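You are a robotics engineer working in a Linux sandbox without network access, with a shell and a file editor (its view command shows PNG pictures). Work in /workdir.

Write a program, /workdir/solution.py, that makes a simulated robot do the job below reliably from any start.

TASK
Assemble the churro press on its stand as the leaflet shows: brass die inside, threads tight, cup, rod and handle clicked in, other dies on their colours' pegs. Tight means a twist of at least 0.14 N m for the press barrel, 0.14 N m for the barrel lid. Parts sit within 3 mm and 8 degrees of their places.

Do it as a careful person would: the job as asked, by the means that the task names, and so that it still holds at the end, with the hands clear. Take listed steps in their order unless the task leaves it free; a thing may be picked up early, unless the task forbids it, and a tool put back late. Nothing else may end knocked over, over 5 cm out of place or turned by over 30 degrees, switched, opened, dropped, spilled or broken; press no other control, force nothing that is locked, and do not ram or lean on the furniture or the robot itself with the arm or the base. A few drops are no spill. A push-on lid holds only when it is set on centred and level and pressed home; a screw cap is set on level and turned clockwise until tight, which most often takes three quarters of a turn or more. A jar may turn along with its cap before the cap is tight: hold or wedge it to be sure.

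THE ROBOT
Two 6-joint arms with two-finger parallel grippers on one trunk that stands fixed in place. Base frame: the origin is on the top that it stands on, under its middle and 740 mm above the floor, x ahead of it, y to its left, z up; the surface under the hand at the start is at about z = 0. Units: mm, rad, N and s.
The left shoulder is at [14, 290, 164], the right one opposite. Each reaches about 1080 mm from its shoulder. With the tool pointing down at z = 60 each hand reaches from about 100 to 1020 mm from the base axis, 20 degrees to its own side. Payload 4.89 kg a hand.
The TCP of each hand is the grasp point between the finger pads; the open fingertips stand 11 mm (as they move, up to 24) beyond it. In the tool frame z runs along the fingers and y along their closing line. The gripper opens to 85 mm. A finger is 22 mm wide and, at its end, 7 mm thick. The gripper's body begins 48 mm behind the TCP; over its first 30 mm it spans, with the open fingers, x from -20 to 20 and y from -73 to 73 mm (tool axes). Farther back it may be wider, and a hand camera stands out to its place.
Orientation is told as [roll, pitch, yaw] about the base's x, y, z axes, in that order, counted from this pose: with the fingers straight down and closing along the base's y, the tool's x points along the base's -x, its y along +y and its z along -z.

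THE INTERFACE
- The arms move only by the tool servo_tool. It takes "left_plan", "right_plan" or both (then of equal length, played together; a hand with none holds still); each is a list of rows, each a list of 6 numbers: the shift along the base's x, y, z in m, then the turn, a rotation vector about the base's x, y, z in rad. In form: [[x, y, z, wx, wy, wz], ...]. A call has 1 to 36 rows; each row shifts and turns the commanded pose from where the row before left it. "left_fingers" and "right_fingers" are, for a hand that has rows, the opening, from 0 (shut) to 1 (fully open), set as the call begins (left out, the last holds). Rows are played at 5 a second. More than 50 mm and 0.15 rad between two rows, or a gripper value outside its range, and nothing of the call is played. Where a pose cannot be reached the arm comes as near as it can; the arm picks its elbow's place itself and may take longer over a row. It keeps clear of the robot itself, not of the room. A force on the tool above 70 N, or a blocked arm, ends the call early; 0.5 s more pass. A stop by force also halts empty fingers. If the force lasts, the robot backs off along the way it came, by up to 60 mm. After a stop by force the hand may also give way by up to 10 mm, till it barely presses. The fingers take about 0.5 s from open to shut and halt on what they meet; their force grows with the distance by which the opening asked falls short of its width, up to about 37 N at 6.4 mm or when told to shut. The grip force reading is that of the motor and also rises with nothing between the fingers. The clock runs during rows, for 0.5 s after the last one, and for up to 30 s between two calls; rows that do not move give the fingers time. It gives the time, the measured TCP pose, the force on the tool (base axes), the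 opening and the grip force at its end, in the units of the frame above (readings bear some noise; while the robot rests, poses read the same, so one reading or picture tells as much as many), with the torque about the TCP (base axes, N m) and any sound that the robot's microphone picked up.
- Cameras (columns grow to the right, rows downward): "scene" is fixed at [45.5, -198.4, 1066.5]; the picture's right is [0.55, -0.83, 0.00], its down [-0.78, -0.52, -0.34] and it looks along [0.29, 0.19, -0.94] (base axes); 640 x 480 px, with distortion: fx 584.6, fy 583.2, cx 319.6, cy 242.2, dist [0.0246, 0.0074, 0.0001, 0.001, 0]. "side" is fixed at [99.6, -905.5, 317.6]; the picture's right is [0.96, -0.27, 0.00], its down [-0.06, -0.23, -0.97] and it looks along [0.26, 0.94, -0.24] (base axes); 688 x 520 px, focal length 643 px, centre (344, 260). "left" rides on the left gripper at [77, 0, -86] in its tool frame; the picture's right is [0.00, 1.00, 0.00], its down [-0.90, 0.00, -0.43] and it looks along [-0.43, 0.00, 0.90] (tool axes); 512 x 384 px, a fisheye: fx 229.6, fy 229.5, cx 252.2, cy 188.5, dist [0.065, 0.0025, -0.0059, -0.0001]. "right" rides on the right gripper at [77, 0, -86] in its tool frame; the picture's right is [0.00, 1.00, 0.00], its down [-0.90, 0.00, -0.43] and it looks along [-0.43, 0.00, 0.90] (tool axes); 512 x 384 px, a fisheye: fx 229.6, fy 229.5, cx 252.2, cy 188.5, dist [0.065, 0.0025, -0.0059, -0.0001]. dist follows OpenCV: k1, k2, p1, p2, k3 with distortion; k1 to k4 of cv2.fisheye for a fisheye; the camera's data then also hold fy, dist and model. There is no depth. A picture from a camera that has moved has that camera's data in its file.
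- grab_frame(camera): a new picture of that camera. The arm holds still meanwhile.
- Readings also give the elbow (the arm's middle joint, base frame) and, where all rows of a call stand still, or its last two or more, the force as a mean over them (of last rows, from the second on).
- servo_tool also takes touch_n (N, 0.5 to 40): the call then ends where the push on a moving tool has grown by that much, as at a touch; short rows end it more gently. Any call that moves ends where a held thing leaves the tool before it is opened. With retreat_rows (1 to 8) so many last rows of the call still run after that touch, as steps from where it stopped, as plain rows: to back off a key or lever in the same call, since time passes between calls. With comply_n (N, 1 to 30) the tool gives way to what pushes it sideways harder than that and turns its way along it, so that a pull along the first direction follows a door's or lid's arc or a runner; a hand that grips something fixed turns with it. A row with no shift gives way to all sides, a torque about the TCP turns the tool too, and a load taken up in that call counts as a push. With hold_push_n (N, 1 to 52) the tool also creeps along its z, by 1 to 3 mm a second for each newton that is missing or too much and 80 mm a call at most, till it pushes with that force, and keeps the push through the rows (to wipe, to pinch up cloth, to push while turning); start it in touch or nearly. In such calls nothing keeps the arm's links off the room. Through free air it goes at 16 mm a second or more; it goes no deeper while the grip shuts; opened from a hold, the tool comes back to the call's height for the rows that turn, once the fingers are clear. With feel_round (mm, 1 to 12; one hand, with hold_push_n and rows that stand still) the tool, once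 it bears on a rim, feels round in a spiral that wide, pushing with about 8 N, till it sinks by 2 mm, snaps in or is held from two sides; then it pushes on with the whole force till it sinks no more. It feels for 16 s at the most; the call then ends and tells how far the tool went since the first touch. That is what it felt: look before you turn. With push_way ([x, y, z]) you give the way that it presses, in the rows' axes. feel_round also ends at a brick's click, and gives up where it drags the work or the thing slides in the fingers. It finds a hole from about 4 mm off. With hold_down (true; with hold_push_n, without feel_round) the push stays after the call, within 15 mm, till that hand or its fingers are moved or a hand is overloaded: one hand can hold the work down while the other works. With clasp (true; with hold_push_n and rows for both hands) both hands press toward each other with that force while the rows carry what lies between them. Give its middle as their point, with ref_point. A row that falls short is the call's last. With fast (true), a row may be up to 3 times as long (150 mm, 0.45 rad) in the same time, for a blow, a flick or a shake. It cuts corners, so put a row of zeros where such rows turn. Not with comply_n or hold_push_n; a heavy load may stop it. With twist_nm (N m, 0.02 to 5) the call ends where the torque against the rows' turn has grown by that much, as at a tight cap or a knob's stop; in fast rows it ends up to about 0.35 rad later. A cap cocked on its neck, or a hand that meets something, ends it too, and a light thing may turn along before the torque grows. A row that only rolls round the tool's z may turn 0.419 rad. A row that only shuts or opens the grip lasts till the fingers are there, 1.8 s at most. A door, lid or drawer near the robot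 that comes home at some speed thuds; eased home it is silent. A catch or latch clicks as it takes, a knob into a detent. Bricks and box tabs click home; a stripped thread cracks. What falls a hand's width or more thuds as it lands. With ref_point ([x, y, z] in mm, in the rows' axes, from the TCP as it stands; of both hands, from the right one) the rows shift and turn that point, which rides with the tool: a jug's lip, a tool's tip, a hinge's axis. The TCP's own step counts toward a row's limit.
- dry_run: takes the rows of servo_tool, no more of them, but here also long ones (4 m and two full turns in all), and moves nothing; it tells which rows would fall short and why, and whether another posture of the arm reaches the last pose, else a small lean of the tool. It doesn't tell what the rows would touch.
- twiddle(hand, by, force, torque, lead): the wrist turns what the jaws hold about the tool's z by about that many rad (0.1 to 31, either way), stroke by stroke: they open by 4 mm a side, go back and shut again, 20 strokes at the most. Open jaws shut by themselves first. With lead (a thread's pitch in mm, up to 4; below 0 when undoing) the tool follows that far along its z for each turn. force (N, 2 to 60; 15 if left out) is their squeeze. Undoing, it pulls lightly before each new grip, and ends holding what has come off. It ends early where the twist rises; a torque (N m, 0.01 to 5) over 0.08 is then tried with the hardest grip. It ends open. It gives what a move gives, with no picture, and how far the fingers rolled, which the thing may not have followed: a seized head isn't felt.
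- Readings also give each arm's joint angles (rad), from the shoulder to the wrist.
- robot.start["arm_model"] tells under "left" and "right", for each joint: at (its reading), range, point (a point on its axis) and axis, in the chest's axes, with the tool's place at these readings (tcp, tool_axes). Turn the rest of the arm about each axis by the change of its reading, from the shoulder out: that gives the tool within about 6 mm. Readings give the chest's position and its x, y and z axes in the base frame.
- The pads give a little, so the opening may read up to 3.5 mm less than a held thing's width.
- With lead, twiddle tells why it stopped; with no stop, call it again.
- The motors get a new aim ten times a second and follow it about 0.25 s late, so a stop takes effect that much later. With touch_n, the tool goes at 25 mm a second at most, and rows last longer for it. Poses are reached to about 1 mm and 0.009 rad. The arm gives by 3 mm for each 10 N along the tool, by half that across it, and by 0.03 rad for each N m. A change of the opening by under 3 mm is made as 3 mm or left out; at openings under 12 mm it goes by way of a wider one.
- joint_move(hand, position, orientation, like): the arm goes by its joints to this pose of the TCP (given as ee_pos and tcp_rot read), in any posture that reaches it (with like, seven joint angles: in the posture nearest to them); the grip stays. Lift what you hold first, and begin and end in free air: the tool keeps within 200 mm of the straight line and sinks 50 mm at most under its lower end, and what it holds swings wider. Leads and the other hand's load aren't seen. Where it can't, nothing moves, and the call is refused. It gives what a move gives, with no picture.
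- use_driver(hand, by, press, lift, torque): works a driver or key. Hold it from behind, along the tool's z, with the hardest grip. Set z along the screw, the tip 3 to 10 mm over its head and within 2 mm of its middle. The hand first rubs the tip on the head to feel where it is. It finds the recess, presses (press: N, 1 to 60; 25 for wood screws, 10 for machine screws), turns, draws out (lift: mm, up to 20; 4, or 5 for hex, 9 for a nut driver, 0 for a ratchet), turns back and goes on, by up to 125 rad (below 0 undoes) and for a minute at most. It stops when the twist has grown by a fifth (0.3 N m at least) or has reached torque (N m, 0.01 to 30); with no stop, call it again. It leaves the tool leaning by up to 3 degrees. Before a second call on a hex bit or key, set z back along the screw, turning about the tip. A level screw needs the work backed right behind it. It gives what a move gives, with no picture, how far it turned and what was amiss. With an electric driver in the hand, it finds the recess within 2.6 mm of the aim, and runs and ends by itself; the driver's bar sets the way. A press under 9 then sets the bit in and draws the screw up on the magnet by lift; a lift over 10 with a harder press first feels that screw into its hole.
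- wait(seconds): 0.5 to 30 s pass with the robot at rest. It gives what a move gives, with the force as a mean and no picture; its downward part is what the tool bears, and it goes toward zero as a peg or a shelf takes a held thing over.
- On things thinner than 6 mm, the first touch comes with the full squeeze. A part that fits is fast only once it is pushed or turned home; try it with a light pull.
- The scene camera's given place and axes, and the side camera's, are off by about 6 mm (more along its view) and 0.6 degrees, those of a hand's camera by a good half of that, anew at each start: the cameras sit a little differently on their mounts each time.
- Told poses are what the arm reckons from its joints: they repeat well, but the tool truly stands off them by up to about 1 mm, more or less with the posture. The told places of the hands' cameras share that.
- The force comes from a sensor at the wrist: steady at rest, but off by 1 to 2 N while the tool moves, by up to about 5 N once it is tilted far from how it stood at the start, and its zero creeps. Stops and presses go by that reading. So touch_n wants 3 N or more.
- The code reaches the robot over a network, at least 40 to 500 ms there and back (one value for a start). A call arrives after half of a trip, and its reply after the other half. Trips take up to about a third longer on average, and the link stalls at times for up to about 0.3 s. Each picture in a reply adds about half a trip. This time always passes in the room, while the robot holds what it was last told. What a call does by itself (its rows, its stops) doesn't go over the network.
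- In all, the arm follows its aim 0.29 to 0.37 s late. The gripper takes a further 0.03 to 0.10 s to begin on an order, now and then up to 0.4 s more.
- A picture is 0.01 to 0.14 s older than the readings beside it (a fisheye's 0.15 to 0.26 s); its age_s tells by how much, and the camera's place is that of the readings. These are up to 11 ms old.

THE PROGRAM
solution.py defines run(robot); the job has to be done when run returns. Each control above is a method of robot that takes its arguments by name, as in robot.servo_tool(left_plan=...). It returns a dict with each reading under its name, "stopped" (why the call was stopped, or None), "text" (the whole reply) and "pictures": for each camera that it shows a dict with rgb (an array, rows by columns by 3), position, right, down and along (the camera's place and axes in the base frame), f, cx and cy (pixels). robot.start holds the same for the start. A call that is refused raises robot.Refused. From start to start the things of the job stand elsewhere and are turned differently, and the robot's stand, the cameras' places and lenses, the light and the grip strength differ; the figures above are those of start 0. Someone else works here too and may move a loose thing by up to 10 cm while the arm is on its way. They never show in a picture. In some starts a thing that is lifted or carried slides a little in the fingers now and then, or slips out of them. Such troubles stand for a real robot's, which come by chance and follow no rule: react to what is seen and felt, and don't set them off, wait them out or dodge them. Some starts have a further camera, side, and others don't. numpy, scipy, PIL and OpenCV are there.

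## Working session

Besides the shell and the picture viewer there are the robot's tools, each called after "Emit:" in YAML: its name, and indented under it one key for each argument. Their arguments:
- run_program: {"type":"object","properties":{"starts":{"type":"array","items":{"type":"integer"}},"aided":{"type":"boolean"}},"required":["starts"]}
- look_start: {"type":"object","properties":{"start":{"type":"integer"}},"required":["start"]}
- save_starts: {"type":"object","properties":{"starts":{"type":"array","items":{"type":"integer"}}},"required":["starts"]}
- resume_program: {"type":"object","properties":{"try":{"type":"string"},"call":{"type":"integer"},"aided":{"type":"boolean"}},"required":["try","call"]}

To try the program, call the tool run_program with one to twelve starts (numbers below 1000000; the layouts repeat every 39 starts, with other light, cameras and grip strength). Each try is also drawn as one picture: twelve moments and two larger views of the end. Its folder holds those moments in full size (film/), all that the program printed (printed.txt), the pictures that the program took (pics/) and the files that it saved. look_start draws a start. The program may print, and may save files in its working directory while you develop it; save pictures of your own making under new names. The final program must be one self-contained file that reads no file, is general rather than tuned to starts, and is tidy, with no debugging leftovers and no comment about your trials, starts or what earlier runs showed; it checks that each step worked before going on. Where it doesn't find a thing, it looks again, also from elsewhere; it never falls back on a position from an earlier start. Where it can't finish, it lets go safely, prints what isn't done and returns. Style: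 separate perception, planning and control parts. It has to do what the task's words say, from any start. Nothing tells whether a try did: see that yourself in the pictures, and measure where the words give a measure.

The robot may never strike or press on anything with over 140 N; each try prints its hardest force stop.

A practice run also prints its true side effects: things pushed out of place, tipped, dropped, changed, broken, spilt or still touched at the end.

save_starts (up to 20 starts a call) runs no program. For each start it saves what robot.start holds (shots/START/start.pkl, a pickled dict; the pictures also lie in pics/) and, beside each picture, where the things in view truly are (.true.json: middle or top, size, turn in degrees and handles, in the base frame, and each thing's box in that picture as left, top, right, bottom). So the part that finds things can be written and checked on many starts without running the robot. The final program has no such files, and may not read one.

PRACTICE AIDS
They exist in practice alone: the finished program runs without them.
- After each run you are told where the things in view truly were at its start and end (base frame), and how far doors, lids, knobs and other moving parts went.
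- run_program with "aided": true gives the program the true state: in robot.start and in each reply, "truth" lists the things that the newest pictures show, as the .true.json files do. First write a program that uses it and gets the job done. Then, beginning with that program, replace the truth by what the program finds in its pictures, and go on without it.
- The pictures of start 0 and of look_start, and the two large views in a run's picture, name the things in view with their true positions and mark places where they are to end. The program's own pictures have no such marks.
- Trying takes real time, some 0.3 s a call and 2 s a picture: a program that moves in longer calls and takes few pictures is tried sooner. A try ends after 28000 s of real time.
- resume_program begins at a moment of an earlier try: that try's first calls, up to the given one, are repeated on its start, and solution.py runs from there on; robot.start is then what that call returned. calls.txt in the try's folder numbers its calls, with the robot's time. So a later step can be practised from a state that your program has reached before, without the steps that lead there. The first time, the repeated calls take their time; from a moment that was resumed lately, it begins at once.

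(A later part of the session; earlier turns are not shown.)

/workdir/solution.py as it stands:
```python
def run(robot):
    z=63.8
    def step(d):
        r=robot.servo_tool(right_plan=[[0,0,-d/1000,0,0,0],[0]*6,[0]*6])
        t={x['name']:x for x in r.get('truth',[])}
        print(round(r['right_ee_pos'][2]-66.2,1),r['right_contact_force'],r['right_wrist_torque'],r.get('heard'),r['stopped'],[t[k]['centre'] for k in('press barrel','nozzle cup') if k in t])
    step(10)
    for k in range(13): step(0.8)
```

Emit:
resume_program:
  try: "029_start64"
  call: 175
  aided: true

```text
start 64: the program ran to its end; ended at 375 s after 14 calls; force stops 0; side effects: cp barrel is still touched; picture: runs/040_start64/film.png
truly, at the start (base frame, mm): marble stand middle [241.0, -105.0, 19.0], turned 33.0 degrees; red churro die middle [141.0, 183.0, 7.0], turned 46.0 degrees; green churro die middle [305.0, 197.0, 15.0], turned 56.0 degrees; blue churro die middle [282.0, 363.0, 15.0], turned -147.0 degrees; black churro die middle [325.0, 295.0, 15.0], turned -90.0 degrees; brass churro die middle [419.0, 180.0, 15.0], turned 82.0 degrees; piston middle [297.0, -458.0, 21.0], turned -69.0 degrees; buffer ring middle [360.0, -367.0, 16.0], turned -110.0 degrees; nozzle cup middle [425.0, 305.0, 23.0], turned -90.0 degrees; press barrel middle [462.0, -351.0, 34.0], turned -99.0 degrees; piston rod middle [425.0, -438.0, 76.0], turned -90.0 degrees; barrel lid middle [430.0, -247.0, 17.0], turned 63.0 degrees; cross handle middle [230.0, -362.0, 19.0], turned -90.0 degrees; churro press leaflet middle [601.0, -31.0, 133.0], turned -86.0 degrees; churro press board middle [325.0, 285.0, 4.0], turned -90.0 degrees
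truly, at the end (base frame, mm): marble stand middle [242.0, -105.0, 19.0], turned 33.0 degrees; red churro die middle [141.0, 183.0, 7.0], turned 46.0 degrees; green churro die middle [305.0, 197.0, 15.0], turned 56.0 degrees; blue churro die middle [282.0, 363.0, 15.0], turned -147.0 degrees; black churro die middle [325.0, 295.0, 15.0], turned -90.0 degrees; brass churro die middle [242.0, -105.0, 50.0], turned 41.0 degrees; piston middle [297.0, -458.0, 21.0], turned -69.0 degrees; buffer ring middle [360.0, -366.0, 16.0], turned -110.0 degrees; nozzle cup middle [242.0, -105.0, 34.0], turned -148.0 degrees; press barrel middle [242.0, -105.0, 100.0], turned 117.0 degrees; piston rod middle [425.0, -438.0, 76.0], turned -90.0 degrees; barrel lid middle [430.0, -247.0, 17.0], turned 63.0 degrees; cross handle middle [230.0, -362.0, 19.0], turned -90.0 degrees; churro press board middle [330.0, -362.0, 10.0], turned -90.0 degrees; yellow t-shirt middle [608.0, 385.0, 36.0], its own corners (two of the hem, then the upper outer ends) [[529.0, 380.0, 5.0], [601.0, 389.0, 5.0], [657.0, 286.0, 5.0], [553.0, 461.0, 5.0]], the middle of its top edge [692.0, 363.0, 9.0], 20% lying open; washing basin middle [605.0, 375.0, 30.0], turned -90.0 degrees
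54.1 [1.1, -0.3, -2.5] [-0.07, 0.09, -0.05] None None [[243.0, -105.0, 109.0], [241.0, -105.0, 34.0]]
52.8 [0.3, 0.1, -2.5] [-0.1, 0.03, 0.02] None None [[243.0, -105.0, 108.0], [241.0, -105.0, 34.0]]
52.8 [0.3, 0.3, -2.6] [-0.13, 0.03, 0.0] None None [[243.0, -105.0, 108.0], [241.0, -105.0, 34.0]]
51.5 [1.1, -0.5, -2.6] [-0.06, 0.1, -0.06] None None [[242.0, -105.0, 106.0], [241.0, -105.0, 34.0]]
51.1 [0.9, -0.4, -2.7] [-0.08, 0.07, -0.04] None None [[242.0, -105.0, 106.0], [241.0, -105.0, 34.0]]
49.7 [1.4, -0.1, -2.6] [-0.09, 0.13, -0.1] None None [[243.0, -105.0, 104.0], [241.0, -105.0, 34.0]]
49.4 [1.6, -0.1, -2.4] [-0.06, 0.15, -0.11] None None [[243.0, -105.0, 104.0], [241.0, -105.0, 34.0]]
48.9 [1.3, 0.0, -1.4] [0.0, 0.2, -0.12] None None [[242.0, -105.0, 104.0], [241.0, -105.0, 34.0]]
47.9 [0.4, 0.6, 0.1] [0.03, 0.26, -0.12] None None [[242.0, -104.0, 103.0], [241.0, -105.0, 34.0]]
46.4 [-0.7, 1.1, -2.3] [0.08, 0.1, 0.01] None None [[242.0, -105.0, 101.0], [242.0, -105.0, 34.0]]
46.0 [0.3, 0.3, -2.5] [-0.11, 0.02, 0.0] pop None [[242.0, -105.0, 101.0], [242.0, -105.0, 34.0]]
45.5 [-0.4, 0.0, 0.3] [-0.08, -0.04, 0.06] None None [[242.0, -105.0, 100.0], [242.0, -105.0, 34.0]]
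45.5 [-0.5, -0.6, 3.3] [-0.09, -0.03, 0.06] None None [[242.0, -105.0, 100.0], [242.0, -105.0, 34.0]]
45.5 [-0.2, -0.5, 3.0] [-0.07, -0.03, 0.05] None None [[242.0, -105.0, 100.0], [242.0, -105.0, 34.0]]
```

```bash
cd /workdir; ls; wc -l src/*.py; cat tools/xb.sh; awk 'length>130{print FILENAME": "FNR": "length}' src/*.py
```

```text
__pycache__
old
pics
runs
shots
solution.py
src
start0
tools
view
   267 src/a_geometry.py
   105 src/b_things.py
   189 src/c_camera.py
   455 src/d_detect.py
   421 src/e_planning.py
   224 src/f_control.py
   191 src/g_look.py
   334 src/h_job.py
  2186 total
#!/bin/bash
# builds a traced program: all of src, the dev helpers, then the arguments as lines
cd /workdir; cat src/*.py | sed 's/^                scene.loose\[part\] = frame$/&; scene.ratings[part] = score/' > solution.py
echo 'Scene.ratings={}' >> solution.py; cat tools/x_dev.py tools/x_run.py >> solution.py; for l in "$@"; do echo "$l" >> solution.py; done; python3 -m py_compile solution.py
src/b_things.py: 59: 144
src/d_detect.py: 41: 133
src/d_detect.py: 425: 137
src/e_planning.py: 316: 134
src/h_job.py: 207: 131
```

```bash
cd /workdir; cat src/a_geometry.py src/b_things.py src/c_camera.py
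```

```text
"""Assembles the churro press on its stand, in the order of the leaflet.

The file has five parts: geometry (poses and shapes), perception (cameras,
detection, model fitting), planning (kinematics, clearance, grasps), control
(arm motions and contact skills) and the job itself.  Lengths are in mm.
"""
import copy
import itertools
from functools import cache, cached_property, partial

import cv2
import numpy as np
from scipy import ndimage
from scipy.spatial.distance import cdist
from scipy.spatial.transform import Rotation, Slerp

# ============================================================================
# Geometry
# ============================================================================

X, Y, Z = np.eye(3)
TOOL_DOWN = np.diag([-1.0, 1.0, -1.0])


def turn(vector):
    return cv2.Rodrigues(np.asarray(vector, float))[0]


def turn_vector(matrix):
    return Rotation.from_matrix(matrix).as_rotvec()


def pose(position=(0, 0, 0), rotation=np.eye(3)):
    """A 4 x 4 frame, or a stack of them."""
    matrix = np.zeros(np.broadcast_shapes(np.shape(position)[:-1], np.shape(rotation)[:-2]) + (4, 4))
    matrix[..., :3, :3], matrix[..., :3, 3], matrix[..., 3, 3] = rotation, position, 1
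    return matrix


def spin(angle):
    return pose(rotation=turn(Z * angle))


def shifted(frame, shift):
    return pose(frame[..., :3, 3] + shift, frame[..., :3, :3])


def turned(frame, shape, rotation):
    """The frame of a shape that has been turned about its middle."""
    return pose(apply(frame, shape.middle), rotation @ frame[:3, :3]) @ pose(-shape.middle)


def invert(frame):
    return pose(-frame[:3, :3].T @ frame[:3, 3], frame[:3, :3].T)


def apply(frame, points):
    moved = np.asarray(points) @ np.swapaxes(frame[..., :3, :3], -1, -2)
    return moved + (frame[:3, 3] if frame.ndim == 2 else frame[..., None, :3, 3])


def norm(vector):
    return float(np.linalg.norm(vector))


def unit(vectors):
    return vectors / (np.linalg.norm(vectors, axis=-1, keepdims=True) + 1e-12)


def wrap(angle, period=2 * np.pi):
    return (angle + period / 2) % period - period / 2


def heading(angle):
    return np.array([np.cos(angle), np.sin(angle), 0.0])


def bearing(vector):
    return float(np.arctan2(vector[1], vector[0]))


def angle_between(a, b):
    return float(np.arctan2(norm(np.cross(a, b)), np.dot(a, b)))


def swing(a, b):
    """The shortest rotation that takes direction a to direction b."""
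    axis = np.cross(a, b)
    if norm(axis) < 1e-9:
        axis = np.cross(a, X if abs(a[0]) < 0.9 else Y)
    return turn(unit(axis) * angle_between(a, b))


def difference(a, b):
    """The distance and the angle between two frames."""
    return norm(a[:3, 3] - b[:3, 3]), norm(turn_vector(a[:3, :3] @ b[:3, :3].T))


def is_near(a, b, distance, angle):
    return bool(np.all(np.less(difference(a, b), (distance, angle))))


def tool_rotation(yaw, pitch=0.0):
    """Fingers down; a positive pitch raises the hand camera."""
    return turn(Z * yaw) @ turn(Y * pitch) @ TOOL_DOWN


class Prism:
    """An upright rounded rectangle, hollow if it has a wall thickness or a round bore; bevel sets its upper rim back."""

    def __init__(self, half, corner, bottom, top, wall=None, centre=(0, 0), colour=None, bevel=0.0, bore=0.0):
        self.half, self.corner, self.bevel, self.bore = np.array(half, float), corner, bevel, bore
        self.bottom, self.top, self.wall = bottom, top, wall
        self.centre, self.colour = np.array(centre, float), colour
        self.low = np.append(self.centre - self.half, bottom)
        self.high = np.append(self.centre + self.half, top)

    def moved(self, shift):
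        return Prism(self.half, self.corner, self.bottom + shift[2], self.top + shift[2], self.wall,
                     self.centre + shift[:2], self.colour, self.bevel, self.bore)

    def distance(self, points):
        q = np.abs(points[..., :2] - self.centre) - self.half + self.corner
        side = (np.hypot(np.maximum(q[..., 0], 0), np.maximum(q[..., 1], 0))
                + np.minimum(np.maximum(q[..., 0], q[..., 1]), 0) - self.corner)
        if self.wall:
            side = np.maximum(side, -side - self.wall)
        if self.bore:
            side = np.maximum(side, self.bore - np.linalg.norm(points[..., :2] - self.centre, axis=-1))
        face = np.maximum(self.bottom - points[..., 2], points[..., 2] - self.top)
        sharp = np.hypot(np.maximum(side, 0), np.maximum(face, 0)) + np.minimum(np.maximum(side, face), 0)
        return np.maximum(sharp, (side + points[..., 2] - self.top + 2 * self.bevel) / np.sqrt(2)) if self.bevel else sharp

    def contour(self, inset, spacing):
        """Evenly spaced points of the outline, with their outward normals."""
        radius = max(self.corner - inset, 0.2)
        core = self.half - inset - radius
        points, normals = [], []
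        for quarter, sign in enumerate(((1, 1), (-1, 1), (-1, -1), (1, -1))):
            start = quarter * np.pi / 2
            out = heading(start)[:2]
            length = 2 * core[1 - quarter % 2]
            count = int(round(length / spacing))
            back = (np.arange(count) + 0.5) / max(count, 1) * length
            points.append(core * sign + radius * out + back[:, None] * [out[1], -out[0]])
            normals.append(np.tile(out, (count, 1)))
            count = int(round(radius * np.pi / 2 / spacing))
            angles = start + (np.arange(count) + 0.5) / max(count, 1) * np.pi / 2
            arc = np.column_stack([np.cos(angles), np.sin(angles)])
            points.append(core * sign + radius * arc)
            normals.append(arc)
        return np.vstack(points) + self.centre, np.vstack(normals)

    def edges(self, eye, spacing):
        """Points and tangents of the rims and of the silhouette seen from eye."""
        points, tangents = [], []
        spacing = min(spacing, self.half.min() / 2.5)
        rims = [(0, self.bottom), (self.bevel, self.top - self.bevel)]
        for inset, height in rims + ([(self.wall, self.bottom), (self.wall, self.top)] if self.wall else []):
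            flat, normals = self.contour(inset, spacing)
            points.append(np.column_stack([flat, np.full(len(flat), height)]))
            tangents.append(np.column_stack([-normals[:, 1], normals[:, 0], 0 * flat[:, 0]]))
        if self.bore:
            inner = tube(self.bore, 0, self.bottom, self.top, self.centre).edges(eye, spacing)
            points.append(inner[0][inner[1][:, 2] == 0])
            tangents.append(inner[1][inner[1][:, 2] == 0])
        count = max(int((self.top - self.bottom) / spacing), 1)
        heights = self.bottom + (np.arange(count) + 0.5) / count * (self.top - self.bottom)
        for flat in self.grazing_points(eye[:2]):
            points.append(np.column_stack([np.tile(flat, (count, 1)), heights]))
            tangents.append(np.tile(Z, (count, 1)))
        return np.vstack(points), np.vstack(tangents)

    def grazing_points(self, eye):
        if self.distance(np.append(eye, self.top)) < 3 or np.all(np.abs(eye - self.centre) < self.half):
            return []
        found = []
        for sign in itertools.product((-1, 1), repeat=2):
            hub = self.centre + (self.half - self.corner) * sign
            spread = np.arccos(min(self.corner / norm(eye - hub), 1))
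            found += [hub + self.corner * heading(bearing(eye - hub) + s * spread)[:2] for s in (-1, 1)]
        sides = [wrap(bearing(p - eye) - bearing(self.centre - eye)) for p in found]
        return [found[int(np.argmin(sides))], found[int(np.argmax(sides))]]

    def blocks(self, points, eye, margin):
        """Which of the points does this prism, grown by margin, hide from eye?"""
        way = eye - points
        way = np.where(np.abs(way) < 1e-9, 1e-9, way)
        near, far = (self.low - margin - points) / way, (self.high + margin - points) / way
        enter = np.maximum(np.minimum(near, far).max(axis=1), 0)
        leave = np.minimum(np.maximum(near, far).min(axis=1), 1)
        hit = np.flatnonzero(enter < leave)
        steps = enter[hit, None] + (leave - enter)[hit, None] * np.linspace(0.01, 0.99, 24)
        samples = points[hit, None] + steps[..., None] * way[hit, None]
        hidden = np.zeros(len(points), bool)
        hidden[hit] = (self.distance(samples) < margin).any(axis=1)
        return hidden


def tube(outer, inner, bottom, top, centre=(0, 0), colour=None):
    return Prism((outer, outer), outer, bottom, top, outer - inner if inner else None, centre, colour)


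def box(x_range, y_range, z_range, corner=1.0):
    low, high = np.transpose([sorted(x_range), sorted(y_range)])
    return Prism((high - low) / 2, corner, min(z_range), max(z_range), centre=(high + low) / 2)


class Shape:
    """A union of prisms; z = 0 is the foot of the thing and z is its axis."""

    def __init__(self, *prisms):
        self.prisms = prisms
        self.low = np.min([p.low for p in prisms], axis=0)
        self.high = np.max([p.high for p in prisms], axis=0)
        self.height, self.middle = self.high[2], (self.low + self.high) / 2

    def distance(self, points):
        return np.min([p.distance(points) for p in self.prisms], axis=0)

    def blocks(self, points, eye, margin):
        return np.any([p.blocks(points, eye, margin) for p in self.prisms], axis=0)

    def edges(self, eye, spacing):
        """Points and tangents of the edges seen from eye, without the seams where prisms meet flush."""
        parts = [p.edges(eye, spacing) for p in self.prisms]
        points, tangents = (np.vstack(column) for column in zip(*parts))
        across = np.cross(tangents, Z)
        filled = sum(self.distance(points + 0.1 * (a * across + b * Z)) < -0.01 for a in (-1, 1) for b in (-1, 1))
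        seen = (filled % 2 == 1) | (tangents[:, 2] != 0)
        seen[seen] = ~self.blocks(points[seen], eye, -0.15)
        return points[seen], tangents[seen]

    def skin(self, spacing):
        """Points on the outer walls."""
        rings = [(p.contour(0, min(spacing, p.half.min()))[0], z) for p in self.prisms
                 for z in np.linspace(p.bottom, p.top, int((p.top - p.bottom) / spacing) + 2)]
        return np.vstack([np.column_stack([flat, np.full(len(flat), z)]) for flat, z in rings])

    def core(self, spacing):
        """Points inside the walls that have the thing's own colour."""
        rings = [(p.contour((p.wall or p.half.min() - p.bore) / 2, min(spacing, p.half.min() / 2))[0], z)
                 for p in self.prisms if p.colour is None
                 for z in np.linspace(p.bottom, p.top, int((p.top - p.bottom) / spacing) + 3)[1:-1]]
        return np.vstack([np.column_stack([flat, np.full(len(flat), z)]) for flat, z in rings])


class Outline:
    """Straight edges, each given by its two ends."""

    def __init__(self, lines):
        self.starts, self.ways = np.array(lines)[:, 0], np.diff(lines, axis=1)[:, 0]

    def edges(self, eye, spacing):
        shares = np.linspace(0.2, 0.8, 8)
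        return np.vstack([self.starts + share * self.ways for share in shares]), np.tile(unit(self.ways), (len(shares), 1))


class Spheres:
    """A rough body made of balls."""

    def __init__(self, centres, radii):
        self.centres, self.radii = centres, radii
        self.low, self.high = (centres - radii[:, None]).min(axis=0), (centres + radii[:, None]).max(axis=0)

    def distance(self, points):
        return (cdist(points, self.centres) - self.radii).min(axis=1)


# ============================================================================
# The things
# ============================================================================

SLAB_TOP, BOARD_TOP = 18.0, 8.0
WORK_DEPTH = 610.0   # the leaflet and other things stand behind the work
PEGS = {"red": (-72, 34), "blue": (72, 34), "green": (-72, -34), "black": (72, -34)}
STAND = Shape(Prism((102.5, 67.5), 12, 0, SLAB_TOP), Prism((24.5, 24.5), 0.3, SLAB_TOP, 28, 3),
              *[tube(5, 0, SLAB_TOP, 36.5, centre, name) for name, centre in PEGS.items()])
BOARD = Shape(Prism((117.5, 145), 12, 0, BOARD_TOP))
HOLDER, HOLDER_PLACE = Shape(tube(11, 7, 0, 11)), (75, 95, BOARD_TOP)
LEAFLET = Shape(box((0, 193), (-210, 210), (0, 3)), box((60, 170), (-150, 150), (0, 90)))
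LEAFLET_FACE = Shape(box((0, 313), (-210, 210), (-3, 0)))
LEAFLET_SLOPE = pose(rotation=turn(-Y * 1.01))
MAST = Shape(box((-150, 75), (-50, 50), (0, 220), 30), box((-150, 30), (-90, 40), (220, 700), 30))


class Part:
    """One piece of the kit.

    bands:  (width, bottom, top) of the walls by which it may be gripped
    seat:   the place of its foot in the stand's frame when it is mounted
    rest:   the height of its foot when it is set on, before any push or turn
    entry:  the height of its foot at which it first meets the press
    caught: if its foot stops higher than this, it has not found its way in
    order:  how often it looks the same in a full turn, 0 if it is round
    """

    def __init__(self, name, colour, shape, bands, seat, entry, caught, rest=None, order=0, joint="loose", reversible=False):
        self.name, self.colour, self.shape, self.bands = name, colour, shape, bands
        self.seat, self.entry, self.rest = np.array(seat, float), entry, seat[2] if rest is None else rest
        self.caught, self.order, self.joint, self.reversible = caught, order, joint, reversible
        self.skin, self.core = shape.skin(9), shape.core(12)
        self.oblong = shape.high[0] > shape.high[1]


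def die(colour, seat, **fit):
    return Part(f"{colour} die", colour, Shape(tube(20.1, 6.3, 0, 14)), [(40.3, 0, 14)], seat, reversible=True, **fit)


CUP = Part("nozzle cup", "steel", Shape(Prism((20, 20), 4, 0, 12, bore=12), tube(29, 12, 12, 22), tube(25, 21.7, 22, 30),
                                        tube(21.7, 12, 22, 24)),
           [(58, 12, 22)], (0, 0, 19), entry=28, caught=22.3, rest=20, order=4, joint="snap")
BRASS_DIE = die("brass", (0, 0, 43), entry=49, caught=46.8, rest=44)
BARREL = Part("press barrel", "red", Shape(tube(28.7, 25.5, 0, 14, colour="steel"), tube(25.2, 22, 14, 98),
                                           tube(25.05, 21.85, 98, 110, colour="steel")),
              [(50.4, 16, 110)], (0, 0, 39), entry=57, caught=47.5, rest=45, joint="thread")
PISTON = Part("piston", "white", Shape(tube(20.75, 0, 0, 13.5), tube(9.3, 4.85, 13.5, 26)),
              [(19, 14, 26), (42, 0, 14)], (0, 0, 57), entry=149, caught=142, rest=136, joint="slide")
ROD = Part("piston rod", "steel", Shape(tube(4.2, 0, 0, 12), tube(8.3, 0, 12, 15), tube(6, 0, 15, 125),
                                        tube(4.2, 0, 125, 135)),
           [(12, 17, 125)], (0, 0, 71), entry=149, caught=78, rest=72, joint="snap")
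LID = Part("barrel lid", "steel", Shape(tube(29.5, 6.75, 11, 17), tube(29.5, 26, 0, 11)),
           [(59, 0, 17)], (0, 0, 139), entry=206, caught=147.5, rest=145, joint="thread")
RING = Part("buffer ring", "black", Shape(tube(12.8, 6.6, 0, 16)),
            [(25.6, 0, 16)], (0, 0, 156), entry=206, caught=185, reversible=True)
HANDLE = Part("cross handle", "brown", Shape(Prism((54.9, 12.2), 9, 0, 11.5, bevel=0.9, bore=4.5), Prism((54.9, 12.2), 9, 11.5, 22, bevel=0.9)),
              [(24, 0, 22)], (0, 0, 196), entry=206, caught=201.5, rest=197, order=2, joint="snap")
SPARE_DIES = [die(colour, (*PEGS[colour], SLAB_TOP), entry=38, caught=29) for colour in ("black", "blue", "green", "red")]
PARTS = [CUP, BRASS_DIE, BARREL, PISTON, ROD, LID, RING, HANDLE, *SPARE_DIES]

FULL_OPENING = 85.0
CAMERA_PLACE = np.array([77.0, 0.0, -86.0])


def tip_reach(opening):
    """How far the fingertips stand beyond the TCP."""
    return np.sqrt(57.5 ** 2 - (opening / 2 - 5.5) ** 2) - 33.0


def finger_strips():
    """The light side faces of the open fingers, in the tool frame."""
    corners = np.array([(11.2, 44, 7.3), (11.2, 49.25, 7.3), (11.2, 49.25, -26.7), (11.2, 44, -26.7)])
    return Outline([(corners[k - 1] * side, corners[k] * side) for k in range(4) for side in ((1, 1, 1), (1, -1, 1))])


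def gripper_bodies(tool, opening):
    """Pads, finger links and palm as (shape, pose) pairs."""
    tip, gap = tip_reach(opening), opening / 2
    bodies = [(Shape(box((-37, 37), (-42, 42), (-142, -62), 25)), tool)]
    for side in (-1, 1):
        pad = box((-11, 11), (side * gap, side * (gap + 7)), (tip - 37, tip))
        joint = box((-19, 19), (side * (gap + 1), side * (gap + 32)), (tip - 57, tip - 37))
        bodies.append((Shape(pad, joint), tool))
        root, end = np.array([0, side * 13.2, -77.5]), np.array([0, side * (gap + 7.5), tip - 44.5])
        links = Shape(box((-19.5, 19.5), (-6, 6), (0, 57.5)), box((-14, 14), (0, side * 36), (0, 57.5)))
        bodies.append((links, tool @ pose(root, swing(Z, end - root))))
    return bodies


def hand_spheres(opening):
    """Centres and radii, in the tool frame, of balls that outline the hand and its camera."""
    tip, gap = tip_reach(opening), opening / 2
    finger = [(x, y, tip - back, 0) for x in (-11, -4, 4, 11) for y in (gap, gap + 7) for back in (0, 6, 14, 25)]
    finger += [(x, gap + 9, tip - 33, 8) for x in (-5, 5)]
    finger += [(x, gap + y, tip - 47, 13) for x in (-9, 9) for y in (14, 23)]
    finger += [(x, 13 + (gap - 5) * t, -77 + (tip + 33) * t, 9) for x in (-12, 0, 12) for t in (0.35, 0.7)]
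    finger += [(0, 50 + (gap - 28) * t, -92 + (tip + 35) * t, 17) for t in (0, 0.4, 0.8)]
    finger += [(x, 18, z, 26) for x in (-14, 14) for z in (-88, -120)]
    finger += [(x, y, z, 20) for x, y in ((-37, 10), (-27, 30), (30, 25)) for z in (-97, -122)]
    middle = [(0, 0, -87, 25), (82, 0, -98, 38), (50, 0, -120, 24), (0, 0, -155, 48), (0, 0, -200, 50), (0, 0, -248, 60)]
    balls = np.vstack([finger, np.multiply(finger, (1, -1, 1, 1)), middle])
    return balls[:, :3], balls[:, 3]


# ============================================================================
# Perception
# ============================================================================

# Ranges of log(red / green), log(blue / green) and log brightness, where grey is
# (0, 0) and the wooden table top is WOOD.
WOOD = np.array([0.28, -0.35, 0.0])
COLOURS = {
    "wood": ((0.18, 0.45), (-0.5, -0.22), (-0.9, 0.4)),
    "board": ((-0.17, -0.06), (0.04, 0.16), (-0.8, 0.25)),
    "white": ((-0.06, 0.08), (-0.12, 0.05), (0.3, 2.0)),
    "steel": ((-0.04, 0.10), (-0.12, 0.04), (-0.5, 0.6)),
    "black": ((-0.15, 0.15), (-0.2, 0.2), (-4.0, -0.65)),
    "brown": ((0.22, 0.6), (-0.5, -0.12), (-1.8, -0.3)),
    "glossy brown": ((0.27, 0.5), (-0.25, -0.1), (-0.5, 0.15)),
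    "brass": ((0.1, 0.5), (-2.0, -0.62), (-1.4, 0.5)),
    "blue": ((-1.6, -0.28), (0.3, 1.6), (-1.5, 0.5)),
    "green": ((-2.0, -0.35), (-1.0, -0.1), (-1.5, 0.5)),
    "red": ((0.58, 2.5), (-0.45, 0.15), (-1.5, 0.5)),
}


def likeness(tones, colour):
    """From 1 for tones within the colour's ranges down to 0 for those well outside."""
    shades = [np.transpose(ranges) for name, ranges in COLOURS.items() if name.endswith(colour)]
    outside = [np.maximum(np.maximum(low - tones, tones - high), 0) / (0.05, 0.05, 0.12) for low, high in shades]
    return np.exp(-np.square(outside).sum(axis=-1).min(axis=0))


def told_pose(picture):
    axes = np.column_stack([picture[k] for k in ("right", "down", "along")])
    return pose(picture["position"], Rotation.from_matrix(axes).as_matrix())


class View:
    """One picture of a hand camera, with its lens and its pose in the base frame."""

    def __init__(self, picture, mount, tool, opening):
        self.tool, self.pose, self.hand = tool, tool @ mount, gripper_bodies(tool, opening)
        self.focal = np.array([picture["f"], picture.get("fy", picture["f"])])
        self.centre = np.array([picture["cx"], picture["cy"]])
        self.dist = np.array(picture["dist"], float)
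        self.rgb = np.asarray(picture["rgb"], np.float32)
        self.size, self.before = np.array(self.rgb.shape[1::-1]), None

    @property
    def eye(self):
        return self.pose[:3, 3]

    def of_hand(self):
        """The same view in the tool frame, with nothing hidden."""
        view = copy.copy(self)
        view.tool, view.hand = pose(), []
        return view

    @cached_property
    def tones(self):
        """The picture in the terms of COLOURS, freed of the camera's cast and exposure."""
        red, green, blue = np.log(cv2.GaussianBlur(self.rgb, (0, 0), 0.7) + 4).transpose(2, 0, 1)
        tones = np.dstack([red - green, blue - green, (red + green + blue) / 3])
        wooden = (np.abs(tones[..., :2] - (0.33, -0.5)) < (0.21, 0.3)).all(axis=-1) & (green > 4)
        table = np.median(tones[wooden], axis=0) if wooden.mean() > 0.005 else (0.3, -0.37, 4.85)
        return (tones - table + WOOD).astype(np.float32)

    @cached_property
    def steps(self):
        """The colour gradient's structure tensor at each pixel: xx - yy, 2 xy and xx + yy."""
        smooth = cv2.GaussianBlur(self.rgb, (0, 0), 0.6)
        dx, dy = (cv2.Sobel(smooth, cv2.CV_32F, *order, scale=1 / 8) for order in ((1, 0), (0, 1)))
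        tensor = np.dstack([(dx * dx - dy * dy).sum(axis=2), (2 * dx * dy).sum(axis=2), (dx * dx + dy * dy).sum(axis=2)])
        return cv2.GaussianBlur(tensor / (tensor[..., 2:] + 60), (0, 0), 0.7)

    def project(self, points, camera=None):
        camera = self.pose if camera is None else camera
        local = (np.asarray(points, float) - camera[:3, 3]) @ camera[:3, :3]
        radius = np.hypot(local[..., 0], local[..., 1]) + 1e-9
        angle = np.minimum(np.arctan2(radius, local[..., 2]), 1.6)
        bent = angle * np.polyval([*self.dist[3::-1], 1], angle * angle)
        return self.centre + self.focal * local[..., :2] * (bent / radius)[..., None]

    def in_picture(self, pixels, border=4):
        inside = np.all((pixels > border) & (pixels < self.size - 1 - border), axis=-1)
        return inside & (np.linalg.norm(pixels - self.centre, axis=-1) < 0.49 * self.size[0] - border)

    def sees(self, points, obstacles=(), margin=1.5):
        seen = self.in_picture(self.project(points))
        for shape, frame in itertools.chain(self.hand, obstacles):
            back = invert(frame)
            seen[seen] = ~shape.blocks(apply(back, points[seen]), apply(back, self.eye), margin)
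        return seen

    def sample(self, pixels, image=None):
        image = self.rgb if image is None else image
        flat = np.asarray(pixels, np.float32).reshape(-1, 2)
        padded = np.resize(flat, (len(flat) // 1024 + 1, 1024, 2))
        values = cv2.remap(image, padded, None, cv2.INTER_LINEAR, borderMode=cv2.BORDER_REPLICATE)
        return values.reshape(-1, *image.shape[2:])[:len(flat)].reshape(pixels.shape[:-1] + image.shape[2:])

    def tones_at(self, points):
        return self.sample(self.project(points), self.tones)

    def novelty(self, points):
        """How clearly the points look otherwise than in the view before from this pose; 1 if there is none."""
        if self.before is None:
            return np.ones(points.shape[:-1])
        change = (self.tones_at(points) - self.before.tones_at(points)) / (0.06, 0.06, 0.12)
        return np.clip(np.linalg.norm(change, axis=-1) - 0.6, 0, 1)


def visible_edges(view, shape, frame, obstacles=(), spacing=3.0):
    """The model's edge points that this view shows, with pixels and pixel normals."""
    eye = apply(invert(frame), view.eye)
    points, tangents = shape.edges(eye, spacing * norm(eye) / view.focal[0])
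    seen = view.sees(apply(frame, points), obstacles)
    points, tangents = points[seen], tangents[seen]
    pixels = view.project(apply(frame, points))
    along = unit(view.project(apply(frame, points + 0.2 * tangents)) - pixels)
    return points, pixels, along[:, ::-1] * [1, -1]


def find_edges(view, pixels, normals, reach):
    """For each pixel the nearest strong colour step along its normal: offset and strength."""
    offsets = np.arange(-reach - 2, reach + 2.01, 0.5)
    line = pixels[:, None] + offsets[:, None] * normals[:, None]
    along = normals[:, None, ::-1] * [1, -1]
    profile = sum(view.sample(line + step * along) for step in (-1.0, 0.0, 1.0)) / 3
    slope = 2 * np.linalg.norm(ndimage.gaussian_filter1d(profile, 1.2, axis=1, order=1, mode="nearest"), axis=2)
    peak = np.zeros(slope.shape, bool)
    peak[:, 3:-3] = (slope[:, 3:-3] >= slope[:, 2:-4]) & (slope[:, 3:-3] > slope[:, 4:-2])
    merit = peak * np.sqrt(slope) * np.exp(-0.5 * (offsets / (0.8 * reach)) ** 2)
    best = np.clip(merit.argmax(axis=1), 1, len(offsets) - 2)
    rows = np.arange(len(best))
    before, top, after = (slope[rows, best + step] for step in (-1, 0, 1))
    fine = np.clip(0.5 * (before - after) / np.minimum(before - 2 * top + after, -1e-6), -1, 1)
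    return offsets[best] + 0.5 * fine, top * peak[rows, best]


class Fit:
    """Moves a shape, and if asked the camera, till its edges meet those in the views.

    place(x) gives the shape's pose and mount(x) the camera's pose on the tool for
    the unknowns x, which start at zero and have the standard deviations spread.
    """

    def __init__(self, views, shape, place, spread, reaches, obstacles=(), mount=None):
        self.views, self.shape, self.place, self.mount = views, shape, place, mount
        spread = np.array(spread, float)
        self.x = np.zeros(len(spread))
        self.support = 0.0
        for reach in reaches:
            matches = self.match(reach, obstacles)
            if sum(len(m[1]) for m in matches) < 12:
                break
            self.solve(matches, spread, max(0.35, 0.3 * reach))
        self.pose = place(self.x)

    def camera(self, view, x):
        return view.tool @ self.mount(x) if self.mount else view.pose

    def match(self, reach, obstacles):
        matches = []
        for view in self.views:
            view.pose = self.camera(view, self.x)
            points, pixels, normals = visible_edges(view, self.shape, self.place(self.x), obstacles)
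            if len(points):
                offset, strength = find_edges(view, pixels, normals, reach)
                weight = np.clip((strength - 3) / 15, 0, 1)
                matches.append((view, points, pixels + offset[:, None] * normals, normals, weight))
        return matches

    def misses(self, matches, x):
        frame = self.place(x)
        return np.concatenate([((view.project(apply(frame, points), self.camera(view, x)) - goal) * normals).sum(axis=1)
                               for view, points, goal, normals, _ in matches])

    def solve(self, matches, spread, scale):
        trust = np.concatenate([m[4] for m in matches])
        miss = self.misses(matches, self.x)
        slopes = np.column_stack([(self.misses(matches, self.x + 1e-3 * step) - miss) / 1e-3
                                  for step in np.diag(spread)])
        change = np.zeros(len(spread))
        for _ in range(8):
            weight = trust / (1 + ((miss + slopes @ change) / scale) ** 2) ** 1.5
            normal = slopes.T @ (weight[:, None] * slopes) + np.eye(len(spread))
            change = -np.linalg.solve(normal, slopes.T @ (weight * miss) + self.x / spread)
        self.x = self.x + change * spread
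        self.support = float(np.mean((np.abs(miss + slopes @ change) < 0.8) * np.minimum(2 * trust, 1)))
```

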